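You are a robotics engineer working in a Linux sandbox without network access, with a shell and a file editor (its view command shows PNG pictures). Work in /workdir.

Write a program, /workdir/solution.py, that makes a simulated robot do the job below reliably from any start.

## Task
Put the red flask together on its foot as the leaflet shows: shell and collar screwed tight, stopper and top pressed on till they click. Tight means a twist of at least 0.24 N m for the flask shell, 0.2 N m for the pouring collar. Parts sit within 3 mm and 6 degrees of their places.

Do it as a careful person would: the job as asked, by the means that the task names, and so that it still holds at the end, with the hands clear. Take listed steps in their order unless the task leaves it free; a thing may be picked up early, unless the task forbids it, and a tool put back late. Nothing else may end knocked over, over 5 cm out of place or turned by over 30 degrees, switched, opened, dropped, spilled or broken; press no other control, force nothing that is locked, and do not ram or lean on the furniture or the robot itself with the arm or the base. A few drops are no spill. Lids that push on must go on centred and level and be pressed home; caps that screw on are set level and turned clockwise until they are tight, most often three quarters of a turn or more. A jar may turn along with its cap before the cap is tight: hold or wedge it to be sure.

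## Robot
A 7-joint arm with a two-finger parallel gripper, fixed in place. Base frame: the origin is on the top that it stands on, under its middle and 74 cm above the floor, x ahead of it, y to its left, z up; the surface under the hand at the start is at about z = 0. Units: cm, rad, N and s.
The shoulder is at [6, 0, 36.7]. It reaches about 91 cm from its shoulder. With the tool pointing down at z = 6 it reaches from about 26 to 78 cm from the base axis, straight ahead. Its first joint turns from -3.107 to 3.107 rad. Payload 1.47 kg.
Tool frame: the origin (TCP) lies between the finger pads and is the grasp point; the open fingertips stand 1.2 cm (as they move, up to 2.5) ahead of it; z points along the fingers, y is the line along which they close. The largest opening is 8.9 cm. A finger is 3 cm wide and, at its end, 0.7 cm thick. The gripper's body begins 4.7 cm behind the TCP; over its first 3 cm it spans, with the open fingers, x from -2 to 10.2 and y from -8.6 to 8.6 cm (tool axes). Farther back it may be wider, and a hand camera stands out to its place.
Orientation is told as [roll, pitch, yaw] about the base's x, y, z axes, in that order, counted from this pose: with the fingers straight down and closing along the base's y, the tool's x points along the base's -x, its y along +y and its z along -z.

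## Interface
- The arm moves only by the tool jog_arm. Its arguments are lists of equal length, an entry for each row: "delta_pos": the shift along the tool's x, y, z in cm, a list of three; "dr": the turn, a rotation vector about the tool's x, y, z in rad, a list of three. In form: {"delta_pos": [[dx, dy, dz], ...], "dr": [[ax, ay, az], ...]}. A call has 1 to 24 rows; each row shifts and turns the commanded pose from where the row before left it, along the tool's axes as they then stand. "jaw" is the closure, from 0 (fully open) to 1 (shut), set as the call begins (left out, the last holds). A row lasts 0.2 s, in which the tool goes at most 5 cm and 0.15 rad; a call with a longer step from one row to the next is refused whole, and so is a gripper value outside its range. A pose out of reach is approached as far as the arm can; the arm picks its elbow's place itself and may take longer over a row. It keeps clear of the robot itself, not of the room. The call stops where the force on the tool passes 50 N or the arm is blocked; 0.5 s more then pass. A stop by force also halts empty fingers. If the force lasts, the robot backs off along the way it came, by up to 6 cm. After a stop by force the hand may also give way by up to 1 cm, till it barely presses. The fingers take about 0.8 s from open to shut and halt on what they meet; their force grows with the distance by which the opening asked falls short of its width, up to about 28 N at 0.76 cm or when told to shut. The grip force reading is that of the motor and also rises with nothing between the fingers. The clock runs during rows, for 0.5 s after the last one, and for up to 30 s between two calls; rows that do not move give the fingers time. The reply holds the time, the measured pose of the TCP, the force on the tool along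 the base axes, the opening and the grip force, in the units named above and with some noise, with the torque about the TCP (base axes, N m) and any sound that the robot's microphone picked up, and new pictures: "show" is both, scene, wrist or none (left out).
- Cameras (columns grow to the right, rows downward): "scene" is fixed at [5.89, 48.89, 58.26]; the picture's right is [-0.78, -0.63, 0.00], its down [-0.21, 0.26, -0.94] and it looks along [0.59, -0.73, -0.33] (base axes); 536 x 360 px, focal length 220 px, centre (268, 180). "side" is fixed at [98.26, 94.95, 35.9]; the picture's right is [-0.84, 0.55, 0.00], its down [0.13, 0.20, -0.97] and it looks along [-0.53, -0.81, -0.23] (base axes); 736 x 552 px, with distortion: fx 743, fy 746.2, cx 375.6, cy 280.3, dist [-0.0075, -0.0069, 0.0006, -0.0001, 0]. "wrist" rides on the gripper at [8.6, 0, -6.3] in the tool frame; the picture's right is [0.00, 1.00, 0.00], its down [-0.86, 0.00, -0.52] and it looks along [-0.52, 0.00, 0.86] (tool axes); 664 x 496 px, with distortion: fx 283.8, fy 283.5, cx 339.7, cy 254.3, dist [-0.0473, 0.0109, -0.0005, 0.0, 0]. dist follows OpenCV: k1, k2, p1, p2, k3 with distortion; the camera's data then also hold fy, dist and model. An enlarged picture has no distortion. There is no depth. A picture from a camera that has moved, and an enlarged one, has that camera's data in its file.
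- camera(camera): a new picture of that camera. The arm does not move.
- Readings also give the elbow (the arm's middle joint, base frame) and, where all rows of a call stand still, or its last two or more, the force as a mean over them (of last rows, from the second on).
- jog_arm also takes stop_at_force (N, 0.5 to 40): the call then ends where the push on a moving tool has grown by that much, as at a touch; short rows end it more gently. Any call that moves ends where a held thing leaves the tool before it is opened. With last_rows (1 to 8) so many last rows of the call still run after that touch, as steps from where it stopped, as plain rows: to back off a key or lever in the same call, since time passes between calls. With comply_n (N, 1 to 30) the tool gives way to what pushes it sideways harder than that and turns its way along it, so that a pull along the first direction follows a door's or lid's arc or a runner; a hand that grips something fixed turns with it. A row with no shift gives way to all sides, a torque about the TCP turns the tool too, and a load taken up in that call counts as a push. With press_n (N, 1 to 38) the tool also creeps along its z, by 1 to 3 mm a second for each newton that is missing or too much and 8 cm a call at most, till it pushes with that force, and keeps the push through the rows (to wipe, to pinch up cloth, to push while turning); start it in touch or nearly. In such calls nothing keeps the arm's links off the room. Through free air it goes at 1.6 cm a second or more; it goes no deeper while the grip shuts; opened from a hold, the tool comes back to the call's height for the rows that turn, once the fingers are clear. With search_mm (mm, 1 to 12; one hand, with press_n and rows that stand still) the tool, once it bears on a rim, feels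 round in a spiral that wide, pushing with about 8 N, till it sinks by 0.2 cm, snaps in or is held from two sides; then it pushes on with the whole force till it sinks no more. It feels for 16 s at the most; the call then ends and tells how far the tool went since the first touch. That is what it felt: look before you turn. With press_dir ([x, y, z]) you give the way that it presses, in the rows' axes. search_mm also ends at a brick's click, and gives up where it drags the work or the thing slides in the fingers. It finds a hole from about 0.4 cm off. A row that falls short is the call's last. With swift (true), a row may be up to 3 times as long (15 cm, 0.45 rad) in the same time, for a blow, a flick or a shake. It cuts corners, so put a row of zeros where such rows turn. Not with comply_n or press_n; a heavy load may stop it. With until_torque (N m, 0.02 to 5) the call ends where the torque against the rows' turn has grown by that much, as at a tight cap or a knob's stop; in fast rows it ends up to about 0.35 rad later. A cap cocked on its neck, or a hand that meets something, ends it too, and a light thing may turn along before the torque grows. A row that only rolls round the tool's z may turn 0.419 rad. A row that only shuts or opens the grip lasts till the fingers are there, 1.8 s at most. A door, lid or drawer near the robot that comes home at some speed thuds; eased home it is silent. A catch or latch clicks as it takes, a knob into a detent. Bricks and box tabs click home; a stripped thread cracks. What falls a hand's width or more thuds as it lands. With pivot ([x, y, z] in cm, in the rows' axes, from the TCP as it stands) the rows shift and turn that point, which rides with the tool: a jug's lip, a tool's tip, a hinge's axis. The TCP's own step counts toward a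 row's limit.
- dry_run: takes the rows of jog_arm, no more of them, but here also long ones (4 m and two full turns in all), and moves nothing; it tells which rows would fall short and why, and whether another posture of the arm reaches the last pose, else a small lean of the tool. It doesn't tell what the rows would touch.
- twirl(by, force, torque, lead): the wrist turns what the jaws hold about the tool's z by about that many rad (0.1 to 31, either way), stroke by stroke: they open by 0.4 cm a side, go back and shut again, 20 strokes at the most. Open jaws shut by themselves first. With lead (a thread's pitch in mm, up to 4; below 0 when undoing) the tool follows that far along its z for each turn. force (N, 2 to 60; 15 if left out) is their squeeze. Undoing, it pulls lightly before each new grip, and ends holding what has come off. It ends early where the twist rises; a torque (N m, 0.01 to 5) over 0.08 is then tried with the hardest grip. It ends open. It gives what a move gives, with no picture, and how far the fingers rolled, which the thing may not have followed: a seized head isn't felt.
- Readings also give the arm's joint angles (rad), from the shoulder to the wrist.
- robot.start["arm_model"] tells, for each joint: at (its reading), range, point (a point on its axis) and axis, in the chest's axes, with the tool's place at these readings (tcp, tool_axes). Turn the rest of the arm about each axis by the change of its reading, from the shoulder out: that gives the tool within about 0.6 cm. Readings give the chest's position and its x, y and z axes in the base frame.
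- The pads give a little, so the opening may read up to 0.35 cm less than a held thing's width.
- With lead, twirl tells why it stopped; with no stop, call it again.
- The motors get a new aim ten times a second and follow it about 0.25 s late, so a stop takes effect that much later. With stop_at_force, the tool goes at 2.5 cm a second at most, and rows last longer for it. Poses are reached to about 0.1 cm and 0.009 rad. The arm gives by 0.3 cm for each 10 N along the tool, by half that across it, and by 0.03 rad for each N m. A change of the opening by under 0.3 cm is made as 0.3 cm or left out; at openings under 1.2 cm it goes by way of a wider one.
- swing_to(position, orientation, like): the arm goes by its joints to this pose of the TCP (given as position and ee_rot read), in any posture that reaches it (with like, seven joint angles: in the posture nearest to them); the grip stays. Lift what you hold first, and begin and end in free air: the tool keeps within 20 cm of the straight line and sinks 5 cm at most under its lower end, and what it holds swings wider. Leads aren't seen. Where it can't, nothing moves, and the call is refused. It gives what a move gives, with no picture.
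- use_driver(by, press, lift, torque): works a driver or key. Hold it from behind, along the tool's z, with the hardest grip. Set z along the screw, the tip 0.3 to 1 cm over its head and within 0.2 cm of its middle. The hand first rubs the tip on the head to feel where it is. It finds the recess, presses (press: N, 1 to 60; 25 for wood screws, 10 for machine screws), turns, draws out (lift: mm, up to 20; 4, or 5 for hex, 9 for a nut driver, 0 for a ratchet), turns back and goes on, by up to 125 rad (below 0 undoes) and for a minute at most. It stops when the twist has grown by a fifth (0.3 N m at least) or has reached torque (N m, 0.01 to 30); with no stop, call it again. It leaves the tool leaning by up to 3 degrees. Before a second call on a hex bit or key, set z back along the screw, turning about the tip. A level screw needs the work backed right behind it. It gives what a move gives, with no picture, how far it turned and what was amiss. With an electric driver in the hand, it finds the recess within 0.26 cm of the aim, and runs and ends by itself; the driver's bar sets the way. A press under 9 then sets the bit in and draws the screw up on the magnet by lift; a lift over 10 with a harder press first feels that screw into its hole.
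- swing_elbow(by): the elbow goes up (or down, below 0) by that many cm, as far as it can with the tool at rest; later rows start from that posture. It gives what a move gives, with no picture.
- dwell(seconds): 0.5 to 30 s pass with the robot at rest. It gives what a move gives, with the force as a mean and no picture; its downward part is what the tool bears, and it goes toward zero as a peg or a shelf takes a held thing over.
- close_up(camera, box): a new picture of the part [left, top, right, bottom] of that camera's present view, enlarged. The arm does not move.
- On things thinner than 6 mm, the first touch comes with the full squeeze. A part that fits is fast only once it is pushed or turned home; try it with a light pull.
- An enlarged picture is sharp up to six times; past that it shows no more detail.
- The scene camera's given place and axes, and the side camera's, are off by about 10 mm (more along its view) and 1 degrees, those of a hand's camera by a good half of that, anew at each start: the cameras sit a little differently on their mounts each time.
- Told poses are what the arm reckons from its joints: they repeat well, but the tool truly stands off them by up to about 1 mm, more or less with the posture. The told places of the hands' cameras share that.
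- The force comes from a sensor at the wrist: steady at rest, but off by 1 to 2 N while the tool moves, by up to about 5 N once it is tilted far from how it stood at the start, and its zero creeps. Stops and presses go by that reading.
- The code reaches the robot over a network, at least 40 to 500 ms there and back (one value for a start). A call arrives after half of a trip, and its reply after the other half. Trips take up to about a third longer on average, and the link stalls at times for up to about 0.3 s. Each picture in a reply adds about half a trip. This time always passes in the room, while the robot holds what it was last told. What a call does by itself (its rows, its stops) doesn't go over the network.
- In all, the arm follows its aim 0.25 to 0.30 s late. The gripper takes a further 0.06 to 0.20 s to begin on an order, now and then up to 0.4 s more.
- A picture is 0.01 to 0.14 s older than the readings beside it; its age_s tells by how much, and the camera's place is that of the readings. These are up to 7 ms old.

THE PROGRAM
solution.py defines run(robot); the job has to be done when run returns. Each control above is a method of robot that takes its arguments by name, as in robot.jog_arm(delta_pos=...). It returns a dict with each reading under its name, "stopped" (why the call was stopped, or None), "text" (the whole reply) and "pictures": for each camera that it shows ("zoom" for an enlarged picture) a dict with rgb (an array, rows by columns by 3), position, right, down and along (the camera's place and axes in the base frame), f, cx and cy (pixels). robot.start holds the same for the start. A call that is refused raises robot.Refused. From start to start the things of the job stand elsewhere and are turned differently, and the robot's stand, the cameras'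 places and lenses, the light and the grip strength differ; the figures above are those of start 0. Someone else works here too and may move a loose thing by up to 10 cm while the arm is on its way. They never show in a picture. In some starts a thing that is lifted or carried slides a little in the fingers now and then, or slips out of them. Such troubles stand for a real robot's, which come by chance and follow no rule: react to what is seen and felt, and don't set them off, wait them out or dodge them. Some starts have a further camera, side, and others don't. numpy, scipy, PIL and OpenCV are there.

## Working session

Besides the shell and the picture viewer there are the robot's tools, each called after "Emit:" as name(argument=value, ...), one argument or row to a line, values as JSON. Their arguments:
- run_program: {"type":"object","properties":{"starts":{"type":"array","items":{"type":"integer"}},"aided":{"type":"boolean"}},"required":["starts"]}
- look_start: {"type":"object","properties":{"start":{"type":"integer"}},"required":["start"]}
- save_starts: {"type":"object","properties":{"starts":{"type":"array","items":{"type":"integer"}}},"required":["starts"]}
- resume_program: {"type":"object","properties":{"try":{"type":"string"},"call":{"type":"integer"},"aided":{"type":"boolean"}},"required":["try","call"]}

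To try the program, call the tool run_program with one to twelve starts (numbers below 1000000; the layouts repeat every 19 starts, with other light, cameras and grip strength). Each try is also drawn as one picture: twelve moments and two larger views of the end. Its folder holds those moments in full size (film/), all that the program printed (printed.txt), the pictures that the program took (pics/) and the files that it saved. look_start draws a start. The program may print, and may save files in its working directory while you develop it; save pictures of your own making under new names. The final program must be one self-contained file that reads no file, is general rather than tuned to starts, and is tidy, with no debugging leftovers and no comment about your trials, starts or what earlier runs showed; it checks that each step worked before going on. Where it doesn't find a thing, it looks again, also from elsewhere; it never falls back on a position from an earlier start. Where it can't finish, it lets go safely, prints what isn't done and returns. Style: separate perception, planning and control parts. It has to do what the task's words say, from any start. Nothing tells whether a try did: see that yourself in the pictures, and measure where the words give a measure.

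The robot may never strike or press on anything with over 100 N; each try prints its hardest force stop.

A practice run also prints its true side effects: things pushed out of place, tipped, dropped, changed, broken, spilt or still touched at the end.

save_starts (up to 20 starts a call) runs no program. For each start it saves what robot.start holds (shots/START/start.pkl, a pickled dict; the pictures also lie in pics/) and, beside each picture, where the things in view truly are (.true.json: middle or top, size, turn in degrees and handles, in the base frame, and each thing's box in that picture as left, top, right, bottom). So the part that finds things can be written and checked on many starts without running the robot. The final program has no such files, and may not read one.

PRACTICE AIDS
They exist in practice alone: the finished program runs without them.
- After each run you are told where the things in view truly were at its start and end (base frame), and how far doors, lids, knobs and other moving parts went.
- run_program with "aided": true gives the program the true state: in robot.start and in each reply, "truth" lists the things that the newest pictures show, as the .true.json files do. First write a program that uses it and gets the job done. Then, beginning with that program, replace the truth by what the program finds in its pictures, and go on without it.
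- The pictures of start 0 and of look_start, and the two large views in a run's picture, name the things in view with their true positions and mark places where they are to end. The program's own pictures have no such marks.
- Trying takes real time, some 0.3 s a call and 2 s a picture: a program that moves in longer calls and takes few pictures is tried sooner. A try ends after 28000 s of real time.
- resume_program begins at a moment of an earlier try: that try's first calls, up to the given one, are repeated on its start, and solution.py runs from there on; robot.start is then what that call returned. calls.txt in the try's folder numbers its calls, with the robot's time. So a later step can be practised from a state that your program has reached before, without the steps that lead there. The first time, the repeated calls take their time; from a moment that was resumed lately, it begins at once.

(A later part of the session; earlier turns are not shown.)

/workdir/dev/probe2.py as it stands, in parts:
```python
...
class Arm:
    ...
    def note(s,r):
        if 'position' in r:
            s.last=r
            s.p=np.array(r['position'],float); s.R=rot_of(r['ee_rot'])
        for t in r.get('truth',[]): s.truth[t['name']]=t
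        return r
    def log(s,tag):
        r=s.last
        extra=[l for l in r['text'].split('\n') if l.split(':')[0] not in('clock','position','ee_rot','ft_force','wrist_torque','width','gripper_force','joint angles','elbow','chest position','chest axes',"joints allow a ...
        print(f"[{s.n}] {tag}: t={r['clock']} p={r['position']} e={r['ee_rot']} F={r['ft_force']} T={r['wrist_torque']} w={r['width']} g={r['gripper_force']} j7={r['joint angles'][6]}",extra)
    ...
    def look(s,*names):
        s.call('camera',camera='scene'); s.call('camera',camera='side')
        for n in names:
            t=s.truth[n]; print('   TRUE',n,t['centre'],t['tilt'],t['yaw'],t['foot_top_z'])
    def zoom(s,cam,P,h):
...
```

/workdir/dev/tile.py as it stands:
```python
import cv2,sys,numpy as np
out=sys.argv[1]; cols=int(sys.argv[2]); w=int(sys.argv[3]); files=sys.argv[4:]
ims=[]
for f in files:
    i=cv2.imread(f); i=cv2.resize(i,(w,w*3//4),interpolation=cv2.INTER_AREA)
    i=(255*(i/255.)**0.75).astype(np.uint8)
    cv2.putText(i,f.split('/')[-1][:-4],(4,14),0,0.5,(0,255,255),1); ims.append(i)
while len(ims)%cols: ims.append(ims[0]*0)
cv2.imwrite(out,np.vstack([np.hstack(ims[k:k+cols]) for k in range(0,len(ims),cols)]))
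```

Emit:
run_program(
  starts=[7,10,3,34,36,37,24,25],
  aided=true,
)

```text
start 7: the program ran to its end; ended at 98 s after 87 calls; force stops 0; side effects: none; picture: runs/017_start7/film.png
truly, at the start (base frame, cm): rubber cushion middle [61.0, 25.2, 3.3], turned -135.0 degrees; glass liner middle [51.5, -1.3, 9.3], turned -135.0 degrees; neck seal middle [67.7, 31.2, 3.7], turned -135.0 degrees; flask shell middle [43.7, -9.1, 9.8], turned -135.0 degrees; pouring collar middle [42.6, 7.6, 3.7], turned -135.0 degrees; flask stopper middle [36.3, 1.2, 4.2], turned -135.0 degrees; flask top middle [70.9, 21.0, 4.8], turned -135.0 degrees; flask foot middle [56.1, 11.8, 3.5], turned -135.0 degrees; flask board middle [56.1, 11.8, 1.8], turned -135.0 degrees
truly, at the end (base frame, cm): rubber cushion middle [61.0, 25.2, 3.3], turned -135.0 degrees; glass liner middle [51.5, -1.3, 9.3], turned -135.0 degrees; neck seal middle [67.7, 31.2, 3.7], turned -135.0 degrees; flask shell middle [43.7, -9.1, 9.8], turned -135.0 degrees; pouring collar middle [42.6, 7.6, 3.7], turned -135.0 degrees; flask stopper middle [36.3, 1.2, 4.2], turned -135.0 degrees; flask top middle [70.9, 21.0, 4.8], turned -135.0 degrees; flask foot middle [56.1, 11.8, 3.5], turned -135.0 degrees; flask leaflet middle [93.5, 11.2, 13.3], turned -134.0 degrees; flask board middle [56.1, 11.8, 1.8], turned -135.0 degrees
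floor [56.04 11.81  5.33] [-0.3, 0.0, 1.5] 0.0

start 10: the program ran to its end; ended at 115 s after 87 calls; force stops 0; side effects: none; picture: runs/017_start10/film.png
truly, at the start (base frame, cm): rubber cushion middle [57.5, 28.8, 3.3], turned -135.0 degrees; glass liner middle [47.9, 2.3, 9.3], turned -135.0 degrees; neck seal middle [64.2, 34.8, 3.7], turned -135.0 degrees; flask shell middle [40.2, -5.5, 9.8], turned -135.0 degrees; pouring collar middle [39.1, 11.1, 3.7], turned -135.0 degrees; flask stopper middle [32.7, 4.7, 4.2], turned -135.0 degrees; flask top middle [67.4, 24.5, 4.8], turned -135.0 degrees; flask foot middle [52.5, 15.3, 3.5], turned -135.0 degrees; flask board middle [52.5, 15.3, 1.8], turned -135.0 degrees
truly, at the end (base frame, cm): rubber cushion middle [57.5, 28.8, 3.3], turned -135.0 degrees; glass liner middle [47.9, 2.3, 9.3], turned -135.0 degrees; neck seal middle [64.2, 34.8, 3.7], turned -135.0 degrees; flask shell middle [40.2, -5.5, 9.8], turned -135.0 degrees; pouring collar middle [39.1, 11.1, 3.7], turned -135.0 degrees; flask stopper middle [32.7, 4.7, 4.2], turned -135.0 degrees; flask top middle [67.4, 24.5, 4.8], turned -135.0 degrees; flask foot middle [52.6, 15.4, 3.5], turned -135.0 degrees; flask leaflet middle [90.0, 14.6, 13.3], turned -135.0 degrees; flask board middle [52.5, 15.3, 1.8], turned -135.0 degrees
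floor [52.45 15.31  5.31] [-0.2, -0.4, 0.9] 0.0

start 3: the program ran to its end; ended at 114 s after 87 calls; force stops 0; side effects: none; picture: runs/017_start3/film.png
truly, at the start (base frame, cm): rubber cushion middle [61.0, 25.2, 3.3], turned -135.0 degrees; glass liner middle [51.5, -1.3, 9.3], turned -135.0 degrees; neck seal middle [67.7, 31.2, 3.7], turned -135.0 degrees; flask shell middle [43.7, -9.1, 9.8], turned -135.0 degrees; pouring collar middle [42.6, 7.6, 3.7], turned -135.0 degrees; flask stopper middle [36.3, 1.2, 4.2], turned -135.0 degrees; flask top middle [70.9, 21.0, 4.8], turned -135.0 degrees; flask foot middle [56.1, 11.8, 3.5], turned -135.0 degrees; flask board middle [56.1, 11.8, 1.8], turned -135.0 degrees
truly, at the end (base frame, cm): rubber cushion middle [61.0, 25.2, 3.3], turned -135.0 degrees; glass liner middle [51.5, -1.3, 9.3], turned -135.0 degrees; neck seal middle [67.7, 31.2, 3.7], turned -135.0 degrees; flask shell middle [43.7, -9.1, 9.8], turned -135.0 degrees; pouring collar middle [42.6, 7.6, 3.7], turned -135.0 degrees; flask stopper middle [36.3, 1.2, 4.2], turned -135.0 degrees; flask top middle [70.9, 21.0, 4.8], turned -135.0 degrees; flask leaflet middle [90.9, 10.7, 13.3], turned -135.0 degrees; flask foot middle [56.1, 11.8, 3.5], turned -135.0 degrees; flask board middle [56.1, 11.8, 1.8], turned -135.0 degrees
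floor [56.16 11.88  5.31] [0.1, 0.1, 0.2] 0.0

start 34: the program ran to its end; ended at 113 s after 87 calls; force stops 0; side effects: none; picture: runs/017_start34/film.png
truly, at the start (base frame, cm): rubber cushion middle [54.0, 18.2, 3.3], turned -135.0 degrees; glass liner middle [44.4, -8.4, 9.3], turned -135.0 degrees; neck seal middle [60.7, 24.2, 3.7], turned -135.0 degrees; flask shell middle [36.6, -16.1, 9.8], turned -135.0 degrees; pouring collar middle [35.6, 0.5, 3.7], turned -135.0 degrees; flask stopper middle [29.2, -5.9, 4.2], turned -135.0 degrees; flask top middle [63.9, 13.9, 4.8], turned -135.0 degrees; flask foot middle [49.0, 4.7, 3.5], turned -135.0 degrees; flask board middle [49.0, 4.7, 1.8], turned -135.0 degrees
truly, at the end (base frame, cm): rubber cushion middle [54.0, 18.2, 3.3], turned -135.0 degrees; glass liner middle [44.4, -8.4, 9.3], turned -135.0 degrees; neck seal middle [60.7, 24.2, 3.7], turned -135.0 degrees; flask shell middle [36.6, -16.1, 9.8], turned -135.0 degrees; pouring collar middle [35.6, 0.5, 3.7], turned -135.0 degrees; flask stopper middle [29.2, -5.9, 4.2], turned -135.0 degrees; flask top middle [63.9, 13.9, 4.8], turned -135.0 degrees; flask foot middle [49.0, 4.7, 3.5], turned -135.0 degrees; flask leaflet middle [85.5, 3.8, 13.3], turned -136.0 degrees; flask board middle [49.0, 4.7, 1.8], turned -135.0 degrees
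floor [49.01  4.71  5.21] [0.0, -0.1, -0.2] 0.0

start 36: the program ran to its end; ended at 106 s after 92 calls; force stops 0; side effects: none; picture: runs/017_start36/film.png
truly, at the start (base frame, cm): rubber cushion middle [54.0, 25.2, 3.3], turned -135.0 degrees; glass liner middle [44.4, -1.3, 9.3], turned -135.0 degrees; neck seal middle [60.7, 31.2, 3.7], turned -135.0 degrees; flask shell middle [36.6, -9.1, 9.8], turned -135.0 degrees; pouring collar middle [35.6, 7.6, 3.7], turned -135.0 degrees; flask stopper middle [29.2, 1.2, 4.2], turned -135.0 degrees; flask top middle [63.9, 21.0, 4.8], turned -135.0 degrees; flask foot middle [49.0, 11.8, 3.5], turned -135.0 degrees; flask board middle [49.0, 11.8, 1.8], turned -135.0 degrees
truly, at the end (base frame, cm): rubber cushion middle [54.0, 25.2, 3.3], turned -135.0 degrees; glass liner middle [44.4, -1.3, 9.3], turned -135.0 degrees; neck seal middle [60.7, 31.2, 3.7], turned -135.0 degrees; flask shell middle [36.6, -9.1, 9.8], turned -135.0 degrees; pouring collar middle [35.6, 7.6, 3.7], turned -135.0 degrees; flask stopper middle [23.5, -4.6, 4.2], turned -137.0 degrees; flask top middle [63.9, 21.0, 4.8], turned -135.0 degrees; flask foot middle [49.0, 11.8, 3.5], turned -135.0 degrees; flask leaflet middle [86.5, 11.1, 13.3], turned -135.0 degrees; flask board middle [49.0, 11.8, 1.8], turned -135.0 degrees
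floor [48.97 11.69  5.34] [0.0, 0.3, 0.5] 0.0
moved flask stopper [29.2  1.2  4.2] [26.2, -1.8, 4.2]

start 37: the program ran to its end; ended at 116 s after 87 calls; force stops 0; side effects: none; picture: runs/017_start37/film.png
truly, at the start (base frame, cm): rubber cushion middle [54.0, 25.2, 3.3], turned -135.0 degrees; glass liner middle [44.4, -1.3, 9.3], turned -135.0 degrees; neck seal middle [60.7, 31.2, 3.7], turned -135.0 degrees; flask shell middle [36.6, -9.1, 9.8], turned -135.0 degrees; pouring collar middle [35.6, 7.6, 3.7], turned -135.0 degrees; flask stopper middle [29.2, 1.2, 4.2], turned -135.0 degrees; flask top middle [63.9, 21.0, 4.8], turned -135.0 degrees; flask foot middle [49.0, 11.8, 3.5], turned -135.0 degrees; flask board middle [49.0, 11.8, 1.8], turned -135.0 degrees
truly, at the end (base frame, cm): rubber cushion middle [54.0, 25.2, 3.3], turned -135.0 degrees; glass liner middle [44.4, -1.3, 9.3], turned -135.0 degrees; neck seal middle [60.7, 31.2, 3.7], turned -135.0 degrees; flask shell middle [36.6, -9.1, 9.8], turned -135.0 degrees; pouring collar middle [35.6, 7.6, 3.7], turned -135.0 degrees; flask stopper middle [29.2, 1.2, 4.2], turned -135.0 degrees; flask top middle [63.9, 21.0, 4.8], turned -135.0 degrees; flask foot middle [49.0, 11.8, 3.5], turned -135.0 degrees; flask leaflet middle [86.5, 11.1, 13.3], turned -135.0 degrees; flask board middle [49.0, 11.8, 1.8], turned -135.0 degrees
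floor [49.1  12.    5.33] [-0.2, -0.1, 0.5] 0.0

start 24: the program ran to its end; ended at 101 s after 87 calls; force stops 0; side effects: none; picture: runs/017_start24/film.png
truly, at the start (base frame, cm): rubber cushion middle [54.0, 25.2, 3.3], turned -135.0 degrees; glass liner middle [44.4, -1.3, 9.3], turned -135.0 degrees; neck seal middle [60.7, 31.2, 3.7], turned -135.0 degrees; flask shell middle [36.6, -9.1, 9.8], turned -135.0 degrees; pouring collar middle [35.6, 7.6, 3.7], turned -135.0 degrees; flask stopper middle [29.2, 1.2, 4.2], turned -135.0 degrees; flask top middle [63.9, 21.0, 4.8], turned -135.0 degrees; flask foot middle [49.0, 11.8, 3.5], turned -135.0 degrees; flask board middle [49.0, 11.8, 1.8], turned -135.0 degrees
truly, at the end (base frame, cm): rubber cushion middle [54.0, 25.2, 3.3], turned -135.0 degrees; glass liner middle [44.4, -1.3, 9.3], turned -135.0 degrees; neck seal middle [60.7, 31.2, 3.7], turned -135.0 degrees; flask shell middle [36.6, -9.1, 9.8], turned -135.0 degrees; pouring collar middle [35.6, 7.6, 3.7], turned -135.0 degrees; flask stopper middle [29.2, 1.2, 4.2], turned -135.0 degrees; flask top middle [63.9, 21.0, 4.8], turned -135.0 degrees; flask foot middle [49.0, 11.8, 3.5], turned -135.0 degrees; flask leaflet middle [84.9, 11.0, 13.3], turned -133.0 degrees; flask board middle [49.0, 11.8, 1.8], turned -135.0 degrees
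floor [48.99 11.9   5.34] [0.4, -0.2, 0.2] 0.0

start 25: the program ran to its end; ended at 119 s after 87 calls; force stops 0; side effects: none; picture: runs/017_start25/film.png
truly, at the start (base frame, cm): rubber cushion middle [50.4, 21.7, 3.3], turned -135.0 degrees; glass liner middle [40.9, -4.8, 9.3], turned -135.0 degrees; neck seal middle [57.1, 27.7, 3.7], turned -135.0 degrees; flask shell middle [33.1, -12.6, 9.8], turned -135.0 degrees; pouring collar middle [32.0, 4.0, 3.7], turned -135.0 degrees; flask stopper middle [25.7, -2.3, 4.2], turned -135.0 degrees; flask top middle [60.3, 17.5, 4.8], turned -135.0 degrees; flask foot middle [45.5, 8.3, 3.5], turned -135.0 degrees; flask board middle [45.5, 8.3, 1.8], turned -135.0 degrees
truly, at the end (base frame, cm): rubber cushion middle [50.4, 21.7, 3.3], turned -135.0 degrees; glass liner middle [40.9, -4.8, 9.3], turned -135.0 degrees; neck seal middle [57.1, 27.7, 3.7], turned -135.0 degrees; flask shell middle [33.1, -12.6, 9.8], turned -135.0 degrees; pouring collar middle [32.0, 4.0, 3.7], turned -135.0 degrees; flask stopper middle [25.7, -2.3, 4.2], turned -135.0 degrees; flask top middle [60.3, 17.5, 4.8], turned -135.0 degrees; flask foot middle [45.5, 8.3, 3.5], turned -135.0 degrees; flask leaflet middle [83.4, 9.6, 13.3], turned -133.0 degrees; flask board middle [45.5, 8.3, 1.8], turned -135.0 degrees
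floor [45.47  8.22  5.29] [0.0, -0.3, 0.2] 0.0
```

```bash
cd /workdir && python3 - <<'E'
import pickle,numpy as np
D=pickle.load(open('runs/017_start36/data.pkl','rb'))
for d in D[-9:]: print(d['tag'],d['kind'],d['p'],d['q'],d['truth']['flask stopper']['centre'])
E
tail -22 runs/017_start36/calls.txt | cut -c1-200; python3 dev/tile.py /tmp/a.png 4 500 $(ls runs/017_start36/pics/*.png | tail -8)
```

```text
hover pouring collar zoom [35.59  7.48  9.6 ] [0.122, 0.063, 0.117, 2.829, -0.042, 0.255, -2.073] [29.2, 1.2, 4.2]
at pouring collar zoom [35.55  7.47  5.73] [0.169, 0.244, 0.044, 2.806, -0.15, 0.094, -1.995] [29.2, 1.2, 4.2]
hover flask stopper wide [29.15  1.06 10.77] [0.035, -0.208, 0.016, 3.082, 0.003, 0.271, -2.309] [26.2, -1.8, 4.2]
hover flask stopper wide [23.45 -4.77 10.79] [0.552, -1.112, -1.489, 3.135, -1.484, 1.115, -1.812] [23.5, -4.6, 4.2]
hover flask stopper zoom [23.45 -4.77 10.79] [0.552, -1.112, -1.489, 3.135, -1.484, 1.115, -1.812] [23.5, -4.6, 4.2]
at flask stopper zoom [23.47 -4.77  7.22] [0.73, -1.025, -1.766, 3.084, -1.731, 1.016, -1.691] [23.5, -4.6, 4.2]
hover flask top wide [63.87 20.95 11.88] [2.859, -0.988, -2.283, 1.525, -0.833, 1.028, -1.552] [23.5, -4.6, 4.2]
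hover flask top zoom [63.87 20.95 11.88] [2.859, -0.988, -2.283, 1.525, -0.833, 1.028, -1.552] [23.5, -4.6, 4.2]
at flask top zoom [63.89 20.85  6.45] [2.885, -1.089, -2.33, 1.504, -0.906, 0.958, -1.522] [23.5, -4.6, 4.2]
71 81.0 s jog_arm
72 82.2 s jog_arm
73 83.4 s jog_arm
74 84.9 s jog_arm
75 85.0 s camera
76 86.5 s jog_arm
77 87.7 s jog_arm
78 88.6 s jog_arm
79 90.8 s jog_arm
80 90.9 s camera
81 91.1 s close_up
82 93.4 s jog_arm
83 93.5 s close_up
84 95.2 s jog_arm
85 98.3 s jog_arm
86 99.5 s jog_arm
87 101.0 s jog_arm
88 101.1 s camera
89 101.2 s close_up
90 104.2 s jog_arm
91 104.3 s close_up
92 106.0 s jog_arm
```

View /tmp/a.png

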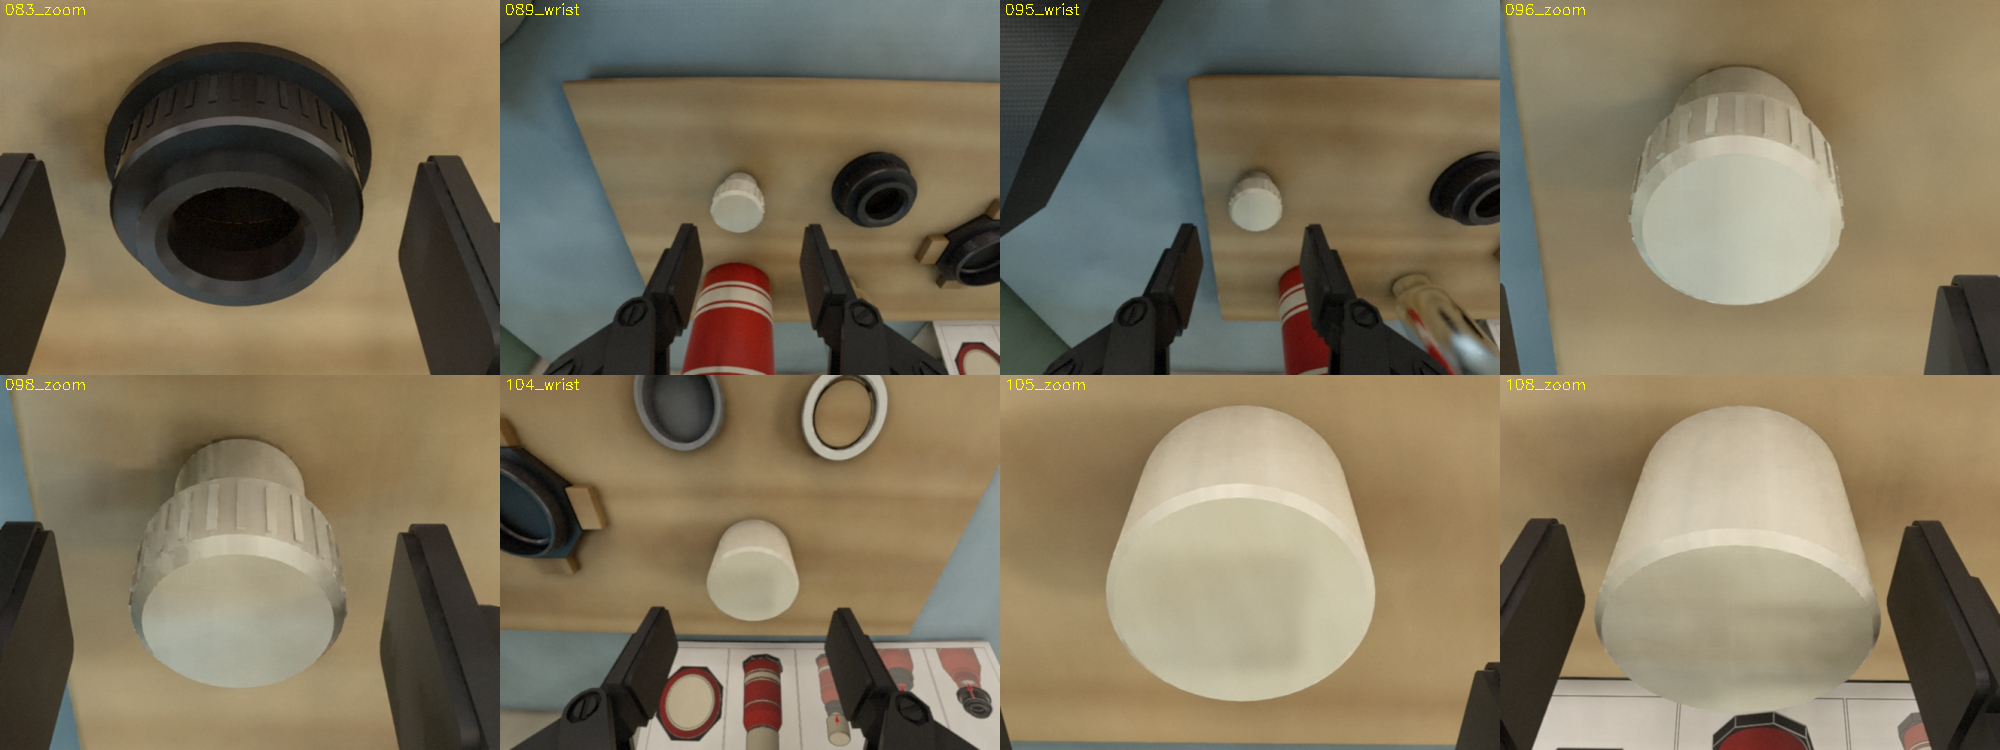

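```bash
cd /workdir && cat > dev/data.py <<'E'
import pickle,numpy as np,cv2,glob
def load(d):
    D=pickle.load(open(d+'/data.pkl','rb'))
    for x in D:
        if 'pic' in x:
            x['pic']['rgb']=cv2.imdecode(x['pic']['rgb'],1)
    return D
def sheet(ims,cols,out,w=None):
    if w: ims=[cv2.resize(i,(w,int(i.shape[0]*w/i.shape[1])),interpolation=cv2.INTER_AREA) for i in ims]
    h=max(i.shape[0] for i in ims); w=max(i.shape[1] for i in ims)
    S=np.zeros((h*((len(ims)+cols-1)//cols),w*cols,3),np.uint8)
    for k,i in enumerate(ims): S[k//cols*h:k//cols*h+i.shape[0],k%cols*w:k%cols*w+i.shape[1]]=i
    cv2.imwrite(out,S[...,::-1])
E
python3 - <<'E'
import sys; sys.path.insert(0,'dev')
from data import *
ims=[]
for s in (3,7,10):
    D=load(f'runs/017_start{s}')
    for t in ('cal0','low','hover glass liner'):
        x=[d for d in D if d['tag']==t and d['kind']=='zoom'][0]
        im=x['pic']['rgb']
        if 'liner' not in t: im=(255*(im/255.)**0.6).astype(np.uint8)
        ims.append(im)
sheet(ims,3,'/tmp/a.png')
E
```

```text
(no output)
```

View /tmp/a.png

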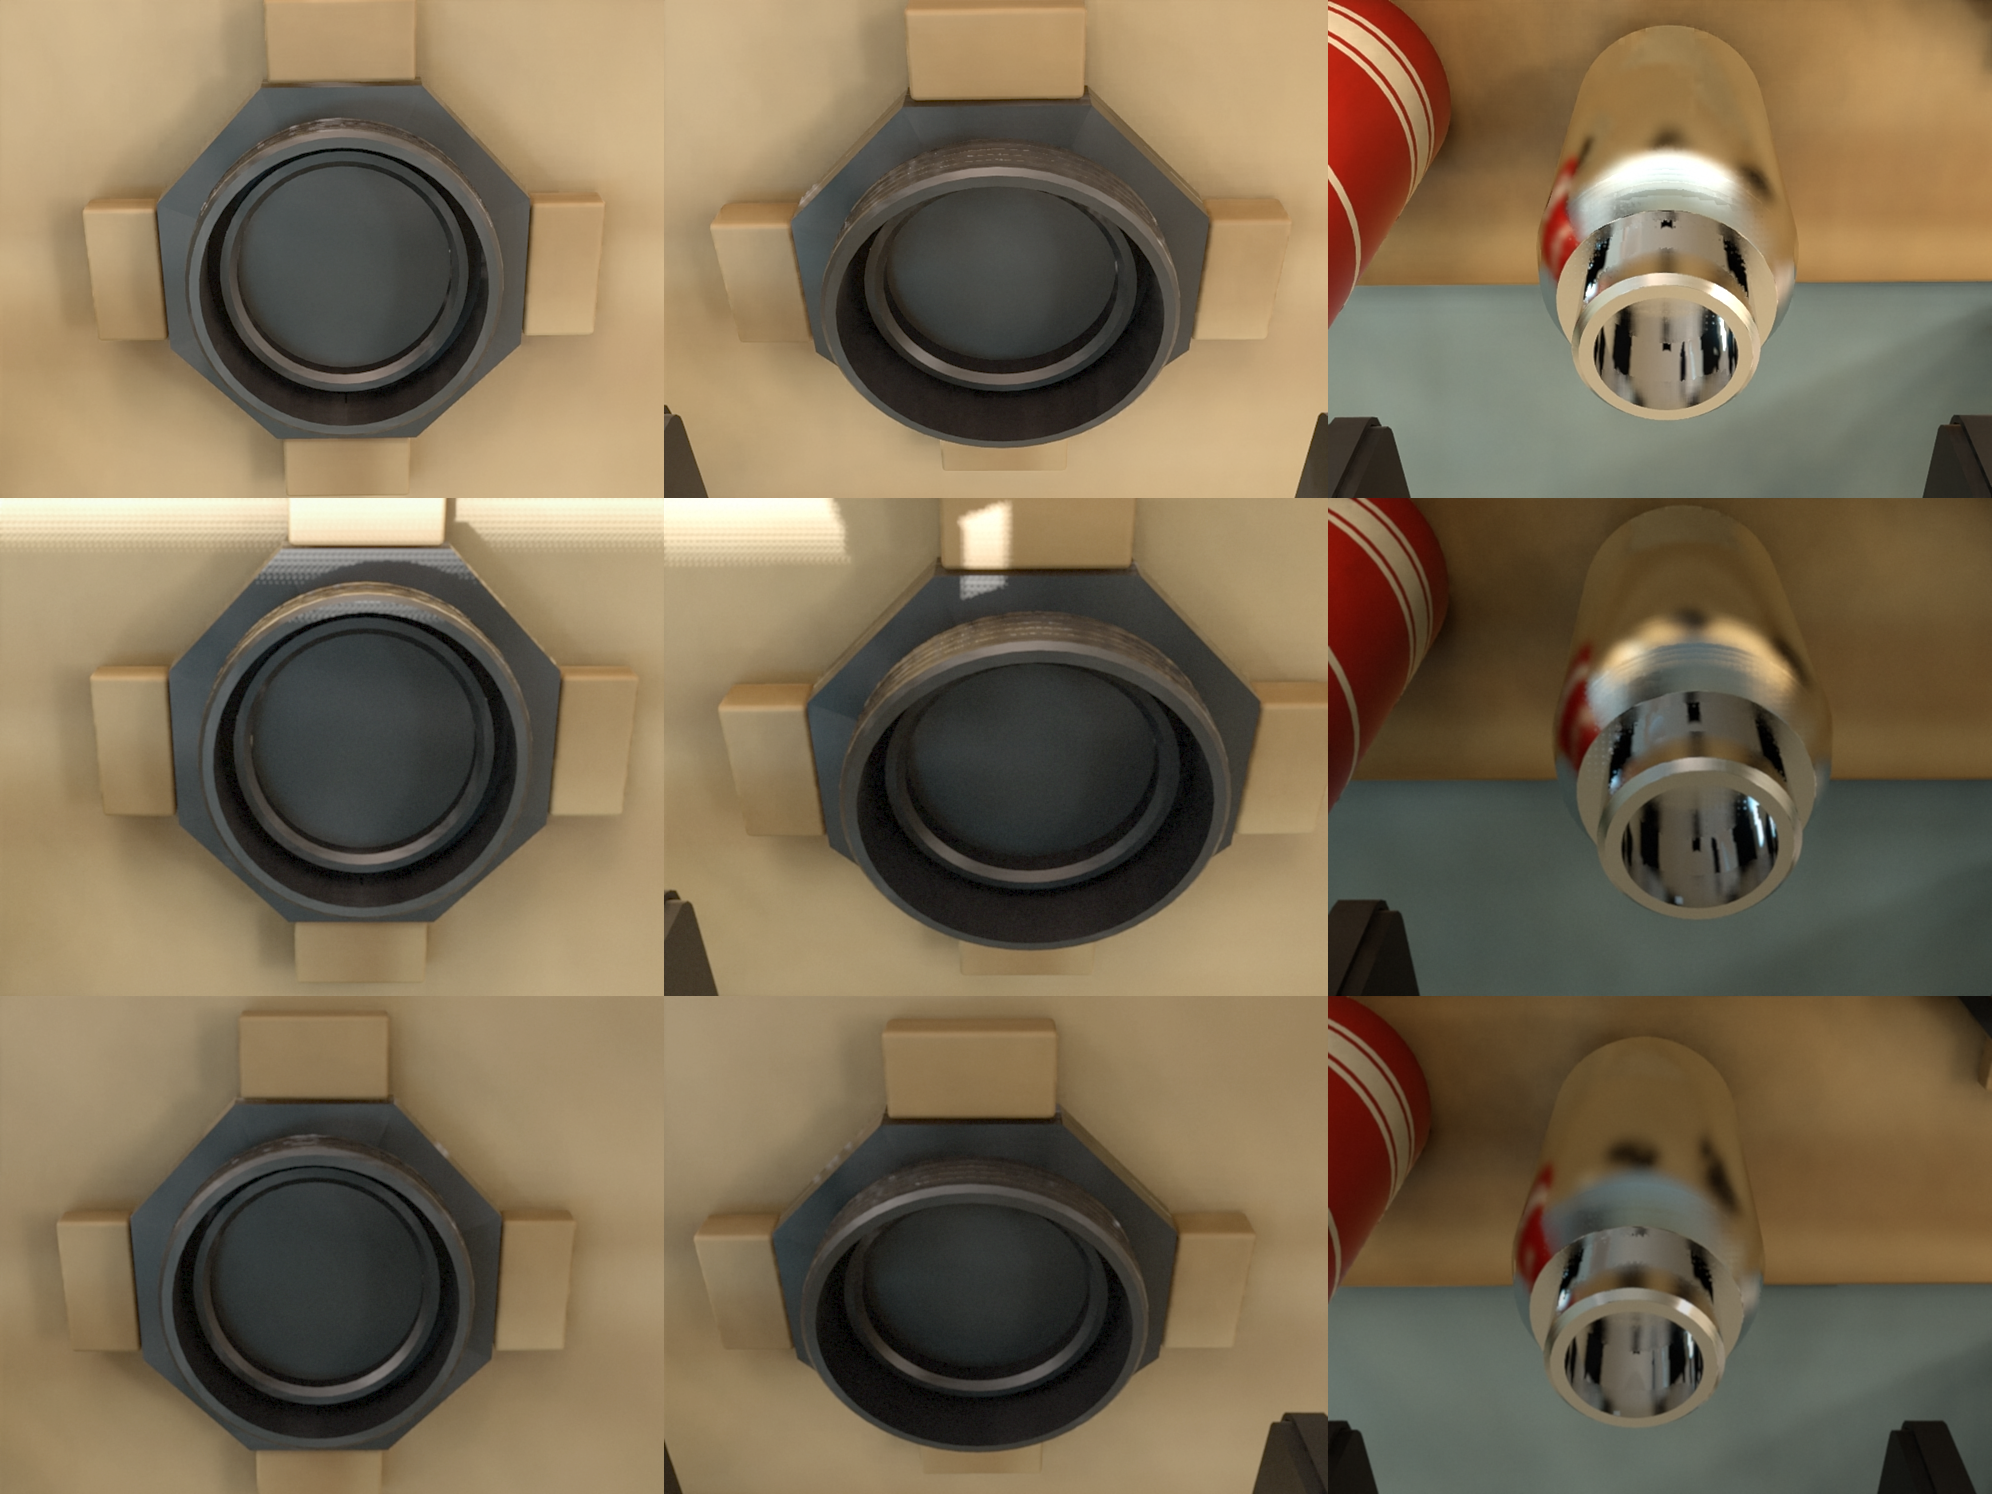

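```bash
mkdir -p /workdir/src && cd /workdir && cat > src/a_head.py <<'E'
"""Assemble the red flask on its foot: cushion, liner, seal, shell, collar, stopper, top.

The file has four parts: the shapes of the things, perception (finding and measuring them with
the wrist camera), planning (grasps and paths) and control (arm motions and the job's steps).
Units are cm, rad, N and N m; places are in the robot's base frame.
"""
from dataclasses import dataclass, field

import cv2
import numpy as np
from scipy import ndimage
from scipy.spatial.transform import Rotation

X, Y, Z = np.eye(3)


def unit(v):
    return v / np.maximum(np.linalg.norm(v, axis=-1, keepdims=True), 1e-9)


def turn(rotvec):
    return Rotation.from_rotvec(rotvec).as_matrix()


def angle_between(a, b):
    return float(np.arccos(np.clip(unit(a) @ unit(b), -1, 1)))


def wrap(angle):
    return (angle + np.pi) % (2 * np.pi) - np.pi


def heading(angle):
    return np.array([np.cos(angle), np.sin(angle), 0.0])


def level_gap(a, b):
    return float(np.hypot(a[0] - b[0], a[1] - b[1]))


def at_height(point, z):
    return np.array([point[0], point[1], z], float)

E
cat > src/b_shapes.py <<'E'

# ======================================================================================
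# Shapes
# ======================================================================================

@dataclass(frozen=True)
class Pose:
    """Where a turned part is: the middle of its underside, and its axis from there to its top."""
    base: np.ndarray
    axis: np.ndarray = field(default_factory=Z.copy)

    def at(self, height):
        return self.base + height * self.axis

    def moved(self, shift, rotation=np.eye(3), pivot=np.zeros(3)):
        return Pose(pivot + rotation @ (self.base - pivot) + shift, rotation @ self.axis)

    @property
    def tilt(self):
        return angle_between(self.axis, Z)


class Lathe:
    """A turned part. The outline is its half section as (radius, height), counter-clockwise."""
    CELL = 0.02

    def __init__(self, name, outline, rings):
        self.name = name
        self.outline = np.array(outline, float)
        self.rings = np.array(rings, float)
        self.radius, self.height = self.outline.max(0)
        corners = np.round(self.outline / self.CELL).astype(np.int32) + [0, 2]
        solid = np.zeros(corners.max(0)[::-1] + 3, np.uint8)
        cv2.fillPoly(solid, [corners], 1)
        self.solid = cv2.erode(solid, np.ones((5, 5), np.uint8)) > 0

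    def contains(self, pose, points):
        offset = points - pose.base
        z = offset @ pose.axis
        r = np.sqrt(np.maximum(np.einsum('...i,...i', offset, offset) - z * z, 0))
        rows, columns = self.solid.shape
        return self.solid[np.clip(z / self.CELL + 2.5, 0, rows - 1).astype(int),
                          np.minimum(r / self.CELL + 0.5, columns - 1).astype(int)]

    def hides(self, pose, points, eye):
        """Which of the points this part covers, seen from the eye."""
        reach = np.hypot(self.radius, self.height / 2)
        rays = unit(eye - points)
        nearest = np.einsum('ni,ni->n', pose.at(self.height / 2) - points, rays)
        steps = np.maximum(nearest[:, None] + np.arange(-reach, reach, 0.09), 0)
        return self.contains(pose, points[:, None] + steps[..., None] * rays[:, None]).any(1)

    def edges(self, pose, eye, spacing):
        """Points on the rings and side contours that the eye sees, and the edge's way at each."""
        eye_z = (eye - pose.base) @ pose.axis
        outward = eye - pose.at(eye_z) + 1e-6 * np.array([0.3, 0.5, 0.7])
        eye_r = np.linalg.norm(outward)
        side = unit(np.cross(pose.axis, outward))
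        frame = np.array([np.cross(side, pose.axis), side, pose.axis])
        points, ways = [], []
        for r, z in self.rings:
            count = max(12, int(2 * np.pi * r / spacing))
            a = (np.arange(count) + 0.5) * 2 * np.pi / count
            points.append(np.stack([r * np.cos(a), r * np.sin(a), np.full(count, z)], 1))
            ways.append(np.stack([-np.sin(a), np.cos(a), np.zeros(count)], 1))
        for (r0, z0), (r1, z1) in zip(self.outline, self.outline[1:]):
            count = int(np.hypot(r1 - r0, z1 - z0) / spacing + 0.3)
            if z1 - z0 < 0.05 or count == 0:
                continue
            cosine = (r0 + (r1 - r0) / (z1 - z0) * (eye_z - z0)) / eye_r
            if abs(cosine) >= 1:
                continue
            for sine in np.sqrt(1 - cosine ** 2) * np.array([1, -1]):
                a, b = np.array([[r0 * cosine, r0 * sine, z0], [r1 * cosine, r1 * sine, z1]])
                points.append(a + np.outer((np.arange(count) + 0.5) / count, b - a))
                ways.append(np.tile(unit(b - a), (count, 1)))
        points, ways = pose.base + np.concatenate(points) @ frame, np.concatenate(ways) @ frame
        seen = ~self.hides(pose, points, eye)
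        return points[seen], ways[seen]

E
cat > src/c_perception.py <<'E'

# ======================================================================================
# Perception
# ======================================================================================

def finger_reach(opening):
    """How far the fingertips stand ahead of the TCP."""
    return float(np.interp(opening, [0, 2, 3.4, 4.6, 5.3, 6, 7.4, 8.9],
                           [2.41, 2.52, 2.46, 2.35, 2.24, 2.12, 1.76, 1.22]))


class Mount:
    """How the wrist camera sits off its told place: a shift and a turn, in the tool's axes."""

    def __init__(self):
        self.error = np.zeros(6)


class View:
    """A wrist picture, without distortion, and the hand that took it."""

    def __init__(self, picture, tcp, tool, opening, mount):
        self.tcp, self.tool, self.opening, self.mount = tcp, tool, opening, mount
        self.told_eye = np.array(picture['position'], float)
        self.told_axes = np.array([picture['right'], picture['down'], picture['along']], float).T
        self.focal = np.array([picture['f'], picture.get('fy', picture['f'])], float)
        self.centre = np.array([picture['cx'], picture['cy']], float) - 0.5
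        self.rgb = np.ascontiguousarray(picture['rgb'], np.uint8)
        if picture.get('dist') is not None:
            lens = np.diag([*self.focal, 1.0])
            lens[:2, 2] = self.centre
            self.rgb = cv2.undistort(self.rgb, lens, np.array(picture['dist'], float))
        self.size = np.array(self.rgb.shape[1::-1])
        self.tones = np.log(self.rgb.astype(np.float32) + 40)
        self._votes = None

    def camera(self, error=None):
        """The camera's place and axes."""
        error = self.mount.error if error is None else error
        return self.told_eye + self.tool @ error[:3], turn(self.tool @ error[3:]) @ self.told_axes

    @property
    def eye(self):
        return self.camera()[0]

    def project(self, points, error=None):
        eye, axes = self.camera(error)
        local = (points - eye) @ axes
        return self.centre + self.focal * local[..., :2] / np.maximum(local[..., 2:], 0.1)

    def scale(self, point):
        """Pixels to the cm at a point."""
        eye, axes = self.camera()
        return self.focal[0] / max((point - eye) @ axes[:, 2], 1.0)

    def behind_fingers(self, points):
        eye, points = (self.eye - self.tcp) @ self.tool, (points - self.tcp) @ self.tool
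        rays = points - eye + 1e-9
        half, tip = self.opening / 2, finger_reach(self.opening)
        hidden = np.zeros(len(points), bool)
        for box in ([[-1.6, half - 0.03, -8], [1.6, half + 1.0, tip + 0.15]],
                    [[-1.9, half + 0.3, -8], [1.9, half + 4.0, tip - 3.2]]):
            for side in (1, -1):
                hits = (np.array(box)[:, None] * [1, side, 1] - eye) / rays
                enter, leave = hits.min(0).max(1), hits.max(0).min(1)
                hidden |= (enter < leave) & (enter < 1.02)
        return hidden

    def shows(self, points, others=()):
        """Which points lie in the picture, covered neither by the fingers nor by the others."""
        pixels = self.project(points)
        shown = ((pixels > 3) & (pixels < self.size - 4)).all(1) & ~self.behind_fingers(points)
        for shape, pose in others:
            shown[shown] = ~shape.hides(pose, points[shown], self.eye)
        return shown

    def normals(self, points, ways):
        along = unit(self.project(points + 0.01 * ways) - self.project(points))
        return along[:, ::-1] * [1, -1]

    def contrast(self, pixels, normals, reach):
        """Edge strength at each whole pixel within reach of the pixels, along their normals."""
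        across = np.arange(-reach - 4, reach + 5)[None, :, None, None] * normals[:, None, None]
        along = np.arange(-3, 4)[None, None, :, None] * (normals[:, ::-1] * [1, -1])[:, None, None]
        grid = (pixels[:, None, None] + across + along).astype(np.float32)
        strips = cv2.remap(self.tones, grid.reshape(len(pixels), -1, 2), None, cv2.INTER_LINEAR,
                           borderMode=cv2.BORDER_REPLICATE).reshape(*grid.shape[:3], 3)
        slope = ndimage.gaussian_filter1d(strips, 1.0, axis=1, order=1)[:, 4:-4]
        mean = np.linalg.norm(slope.mean(2), axis=-1)
        scatter = np.linalg.norm(slope.std(2), axis=-1)
        return mean, mean / (mean + 0.006 + 0.7 * scatter)

    def votes(self):
        """For each of 12 edge directions, a map of how well the picture has such an edge."""
        if self._votes is None:
            smooth = cv2.GaussianBlur(self.tones, (0, 0), 0.9)
            dx, dy = (cv2.Sobel(smooth, cv2.CV_32F, *order) / 8 for order in ((1, 0), (0, 1)))
            xx, xy, yy = (cv2.GaussianBlur((a * b).sum(2), (0, 0), 0.8)
                          for a, b in ((dx, dx), (dx, dy), (dy, dy)))
            strength = np.sqrt(np.hypot(xx - yy, 2 * xy))
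            direction = np.arctan2(2 * xy, xx - yy)
            crest = np.minimum(1, (strength / (cv2.dilate(strength, np.ones((5, 5))) + 1e-6)) * 1.15)
            strength = crest * strength ** 2 / (strength ** 2 + 0.015 ** 2)
            maps = [strength * np.exp(4 * (np.cos(direction - k * np.pi / 6) - 1)) for k in range(12)]
            self._votes = np.array(maps) - np.mean(maps, 0)
        return self._votes


class EdgeProbe:
    """The picture's edges across a part's expected edges."""

    def __init__(self, view, shape, pose, reach, others=(), spacing=0.2):
        self.view = view
        points, ways = shape.edges(pose, view.eye, spacing)
        shown = view.shows(points, others)
        self.points, self.share = points[shown], shown.mean()
        self.scale = view.scale(pose.at(shape.height * 0.7))
        self.reach = int(reach * self.scale) + 3
        self.pixels = view.project(self.points)
        self.normals = view.normals(self.points, ways[shown])
        if len(self.points):
            self.strength, self.clarity = view.contrast(self.pixels, self.normals, self.reach)

    def offsets(self, points, error=None):
        """How far the expected edges move across themselves if their points move to these."""
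        return np.einsum('ni,ni->n', self.view.project(points, error) - self.pixels, self.normals)

    def crests(self):
        """Offset and clarity of the edges across each expected one; clarity is 0 elsewhere."""
        before, here, after = self.strength[:, :-2], self.strength[:, 1:-1], self.strength[:, 2:]
        fraction = (after - before) / (2 * np.maximum(2 * here - before - after, 1e-9))
        clarity = self.clarity[:, 1:-1] * ((here > before) & (here >= after))
        return np.arange(1 - self.reach, self.reach) + np.clip(fraction, -0.5, 0.5), clarity ** 2

    def match(self, expected, tolerance):
        """Offset of the best edge near each expected offset, and its weight; tolerance in cm."""
        offset, clarity = self.crests()
        width = np.hypot(tolerance * self.scale, 0.7)
        merit = clarity * np.exp(-0.5 * ((offset - np.reshape(expected, (-1, 1))) / width) ** 2)
        best = np.arange(len(merit)), merit.argmax(1)
        return offset[best], merit[best]

    def merit(self, expected, tolerance):
        """Summed edge evidence for each column of expected offsets."""
        _, clarity = self.crests()
        width = np.hypot(tolerance * self.scale, 0.7)
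        taps = np.arange(-int(3 * width), int(3 * width) + 1)
        spread = np.exp(ndimage.grey_dilation(np.log(clarity + 1e-4), mode='constant', cval=-9,
                                              structure=-0.5 * (taps[None] / width) ** 2))
        index = np.clip(np.round(expected).astype(int) + self.reach - 1, 0, spread.shape[1] - 1)
        return np.take_along_axis(spread, index, 1).sum(0)


@dataclass
class Fit:
    pose: Pose
    support: float


def fit_pose(views, shape, pose, slides, tilts=(), others=(), pivot=None):
    """Move a part's model onto its edges in the views.

    slides and tilts are (direction, span) pairs: the ways in which the part may lie off the
    given pose, and by how much. Tilts are about the pivot.
    """
    pivot = pose.base if pivot is None else pivot
    motions = np.array([[*way, 0, 0, 0] for way, _ in slides] + [[0, 0, 0, *way] for way, _ in tilts])
    spans = np.array([span for _, span in (*slides, *tilts)], float)
    levers = np.array([1.0] * len(slides) + [max(shape.height / 2, shape.radius)] * len(tilts))
    amounts = np.zeros(len(spans))

    def posed():
        motion = amounts @ motions
        return pose.moved(motion[:3], turn(motion[3:]), pivot)

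    def probe(reach, spacing):
        probes = [EdgeProbe(view, shape, posed(), reach, others, spacing) for view in views]
        probes = [p for p in probes if len(p.points) > 10]
        return [(p, np.array([p.offsets(p.points + 0.01 * (m[:3] + np.cross(m[3:], p.points - pivot)))
                              for m in motions]).T * 100) for p in probes]

    probes = probe(np.linalg.norm(spans * levers) + 0.1, 0.35)
    if not probes:
        return Fit(pose, 0.0)
    pitch = 0.05
    while np.prod(2 * np.floor(spans * levers / pitch) + 1) > 20000:
        pitch *= 1.15
    counts = np.floor(spans * levers / pitch)
    grid = np.array(np.meshgrid(*[np.arange(-n, n + 1) for n in counts])).reshape(len(spans), -1)
    grid = grid * pitch / levers[:, None]
    amounts = grid[:, sum(p.merit(slopes @ grid, 0.6 * pitch) for p, slopes in probes).argmax()]
    for tolerances in ((pitch, pitch, 0.6 * pitch), (0.04, 0.03, 0.02, 0.02)):
        probes = probe(3 * tolerances[0], 0.18)
        step = np.zeros(len(spans))
        for tolerance in tolerances:
            normal = np.diag(0.01 / spans ** 2)
            pull = -normal @ amounts
            for p, slopes in probes:
                offset, weight = p.match(slopes @ step, tolerance)
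                weighted = slopes.T * weight / (p.scale ** 2 + 400)
                normal, pull = normal + weighted @ slopes, pull + weighted @ offset
            step = np.linalg.solve(normal, pull)
        amounts = amounts + step
    if not probes:
        return Fit(pose, 0.0)
    found = np.concatenate([p.match(slopes @ step, 0.025)[1] for p, slopes in probes])
    return Fit(posed(), float(found.mean()) * min(1.0, 3 * max(p.share for p, _ in probes)))

E
cat > dev/build.sh <<'E'
#!/bin/bash
cd /workdir && cat src/*.py > dev/lib.py
E
chmod +x dev/build.sh; dev/build.sh; python3 -c "import sys; sys.path.insert(0,'dev'); import lib"
```

```text
(no output)
```

```bash
cd /workdir && cat > src/b_shapes2.py <<'E'

FOOT = Lathe('foot',
             [(0, 0), (4.05, 0), (4.05, 0.8), (3.3, 1.0), (3.3, 2.08), (3.18, 2.2), (3.05, 2.2),
              (3.05, 0.5), (2.65, 0.5), (2.65, 1.1), (2.5, 1.1), (2.35, 0.95), (2.35, 0.5), (0, 0.5)],
             [(3.3, 2.08), (3.18, 2.2), (3.05, 2.2), (2.65, 1.1), (2.5, 1.1), (2.35, 0.95), (2.35, 0.5)])
CUSHION = Lathe('cushion',
                [(0, 0), (2.3, 0), (2.3, 1.8), (2.1, 1.8), (1.95, 1.65), (1.95, 0.5), (0, 0.5)],
                [(2.3, 0), (2.3, 1.8), (2.1, 1.8), (1.95, 1.65), (1.95, 0.5)])
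LINER = Lathe('liner',
              [(0, 0), (1.85, 0), (1.85, 1.6), (2.4, 1.75), (2.8, 2.6), (2.8, 10.4), (2.6, 11.4), (2.15, 12.2),
               (1.7, 12.2), (1.7, 13.55), (1.55, 13.7), (1.35, 13.7), (1.35, 9), (0, 9)],
              [(1.85, 0), (2.15, 12.2), (1.7, 13.55), (1.55, 13.7), (1.35, 13.7)])
SEAL = Lathe('seal',
             [(1.75, 0), (2.25, 0), (2.25, 0.6), (1.85, 0.6), (1.75, 0.5)],
             [(1.75, 0), (2.25, 0), (2.25, 0.6), (1.85, 0.6)])
SHELL = Lathe('shell',
              [(3.4, 0), (3.7, 0), (3.7, 9.9), (2.8, 12.45), (2.8, 12.8), (2.2, 12.8), (2.2, 14.7), (2.1, 14.8), (1.85, 14.8),
               (1.85, 12.5), (3.4, 9.8)],
              [(3.7, 0), (3.7, 9.9), (2.8, 12.8), (2.2, 14.7), (1.85, 14.8)])
COLLAR = Lathe('collar',
               [(2.2, 0), (3.0, 0), (3.0, 0.4), (2.6, 0.4), (2.6, 1.75), (2.45, 1.9), (1.9, 1.9), (1.9, 2.6), (1.5, 2.6),
                (1.3, 2.4), (1.3, 1.6), (2.2, 1.6)],
               [(3.0, 0), (3.0, 0.4), (2.6, 1.75), (2.45, 1.9), (1.9, 1.9), (1.9, 2.6), (1.5, 2.6), (1.3, 2.4)])
STOPPER = Lathe('stopper',
                [(0, 0), (1.15, 0), (1.25, 0.1), (1.25, 1.9), (1.7, 1.9), (1.7, 3.4), (1.5, 3.6), (0, 3.6)],
                [(1.25, 0.1), (1.7, 1.9), (1.7, 3.4), (1.5, 3.6)])
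TOP = Lathe('top',
            [(2.7, 0), (2.95, 0), (2.95, 4.6), (2.75, 4.8), (0, 4.8), (0, 4.5), (2.7, 4.5)],
            [(2.95, 0), (2.95, 4.6), (2.75, 4.8)])
E
dev/build.sh
cat > dev/geo.py <<'E'
import sys; sys.path.insert(0,'/workdir/dev')
from data import *
from lib import *
import lib
NAMES={'flask foot':FOOT,'rubber cushion':CUSHION,'glass liner':LINER,'neck seal':SEAL,'flask shell':SHELL,'pouring collar':COLLAR,'flask stopper':STOPPER,'flask top':TOP}
def tpose(t): return Pose(np.array([*t['centre'][:2],t['foot_top_z'][0]],float))
def mkview(d,m): return View(d['pic'],d['p'],d['R'],d['w'],m)
def draw(v,shape,pose,im=None,col=(0,255,0),sp=0.18,others=()):
    im=v.rgb.copy() if im is None else im
    P,_=shape.edges(pose,v.eye,sp); P=P[v.shows(P,others)]
    for u in v.project(P): cv2.circle(im,(int(u[0]*16),int(u[1]*16)),12,col,-1,cv2.LINE_AA,4)
    return im
E
cat > dev/t1.py <<'E'
from geo import *
import time
D=load('/workdir/runs/017_start3'); m=Mount(); ims=[]
for d in D:
    if d['kind']!='zoom' or d['tag'][:2]=='at' or d['tag'] in('cal1','cal2','cal3'): continue
    n=d['tag'].split(' ',1)[1] if ' ' in d['tag'] else 'flask foot'
    v=mkview(d,m); t=time.time(); p=tpose(d['truth'][n])
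    f=fit_pose([v],NAMES[n],p,[(X,1),(Y,1),(Z,0.7)])
    print(d['tag'],np.round(f.pose.base-p.base,2),round(f.support,2),round(time.time()-t,2))
    ims.append(draw(v,NAMES[n],f.pose))
sheet(ims,3,'/tmp/a.png')
E
cd dev && python3 t1.py
```

```text
cal0 [0.15 0.04 0.14] 0.52 0.21
low [ 0.16 -0.15  0.07] 0.56 0.13
hover rubber cushion [ 0.28 -0.2  -0.13] 0.67 0.08
hover glass liner [ 0.24 -0.2  -0.1 ] 0.5 0.07
hover neck seal [ 0.26 -0.17 -0.05] 0.69 0.06
hover flask shell [ 0.43 -0.38 -0.42] 0.42 0.09
hover pouring collar [ 0.25 -0.22  0.04] 0.58 0.11
hover flask stopper [ 0.21 -0.23 -0.08] 0.63 0.04
hover flask top [ 0.24 -0.2  -0.04] 0.66 0.06
```

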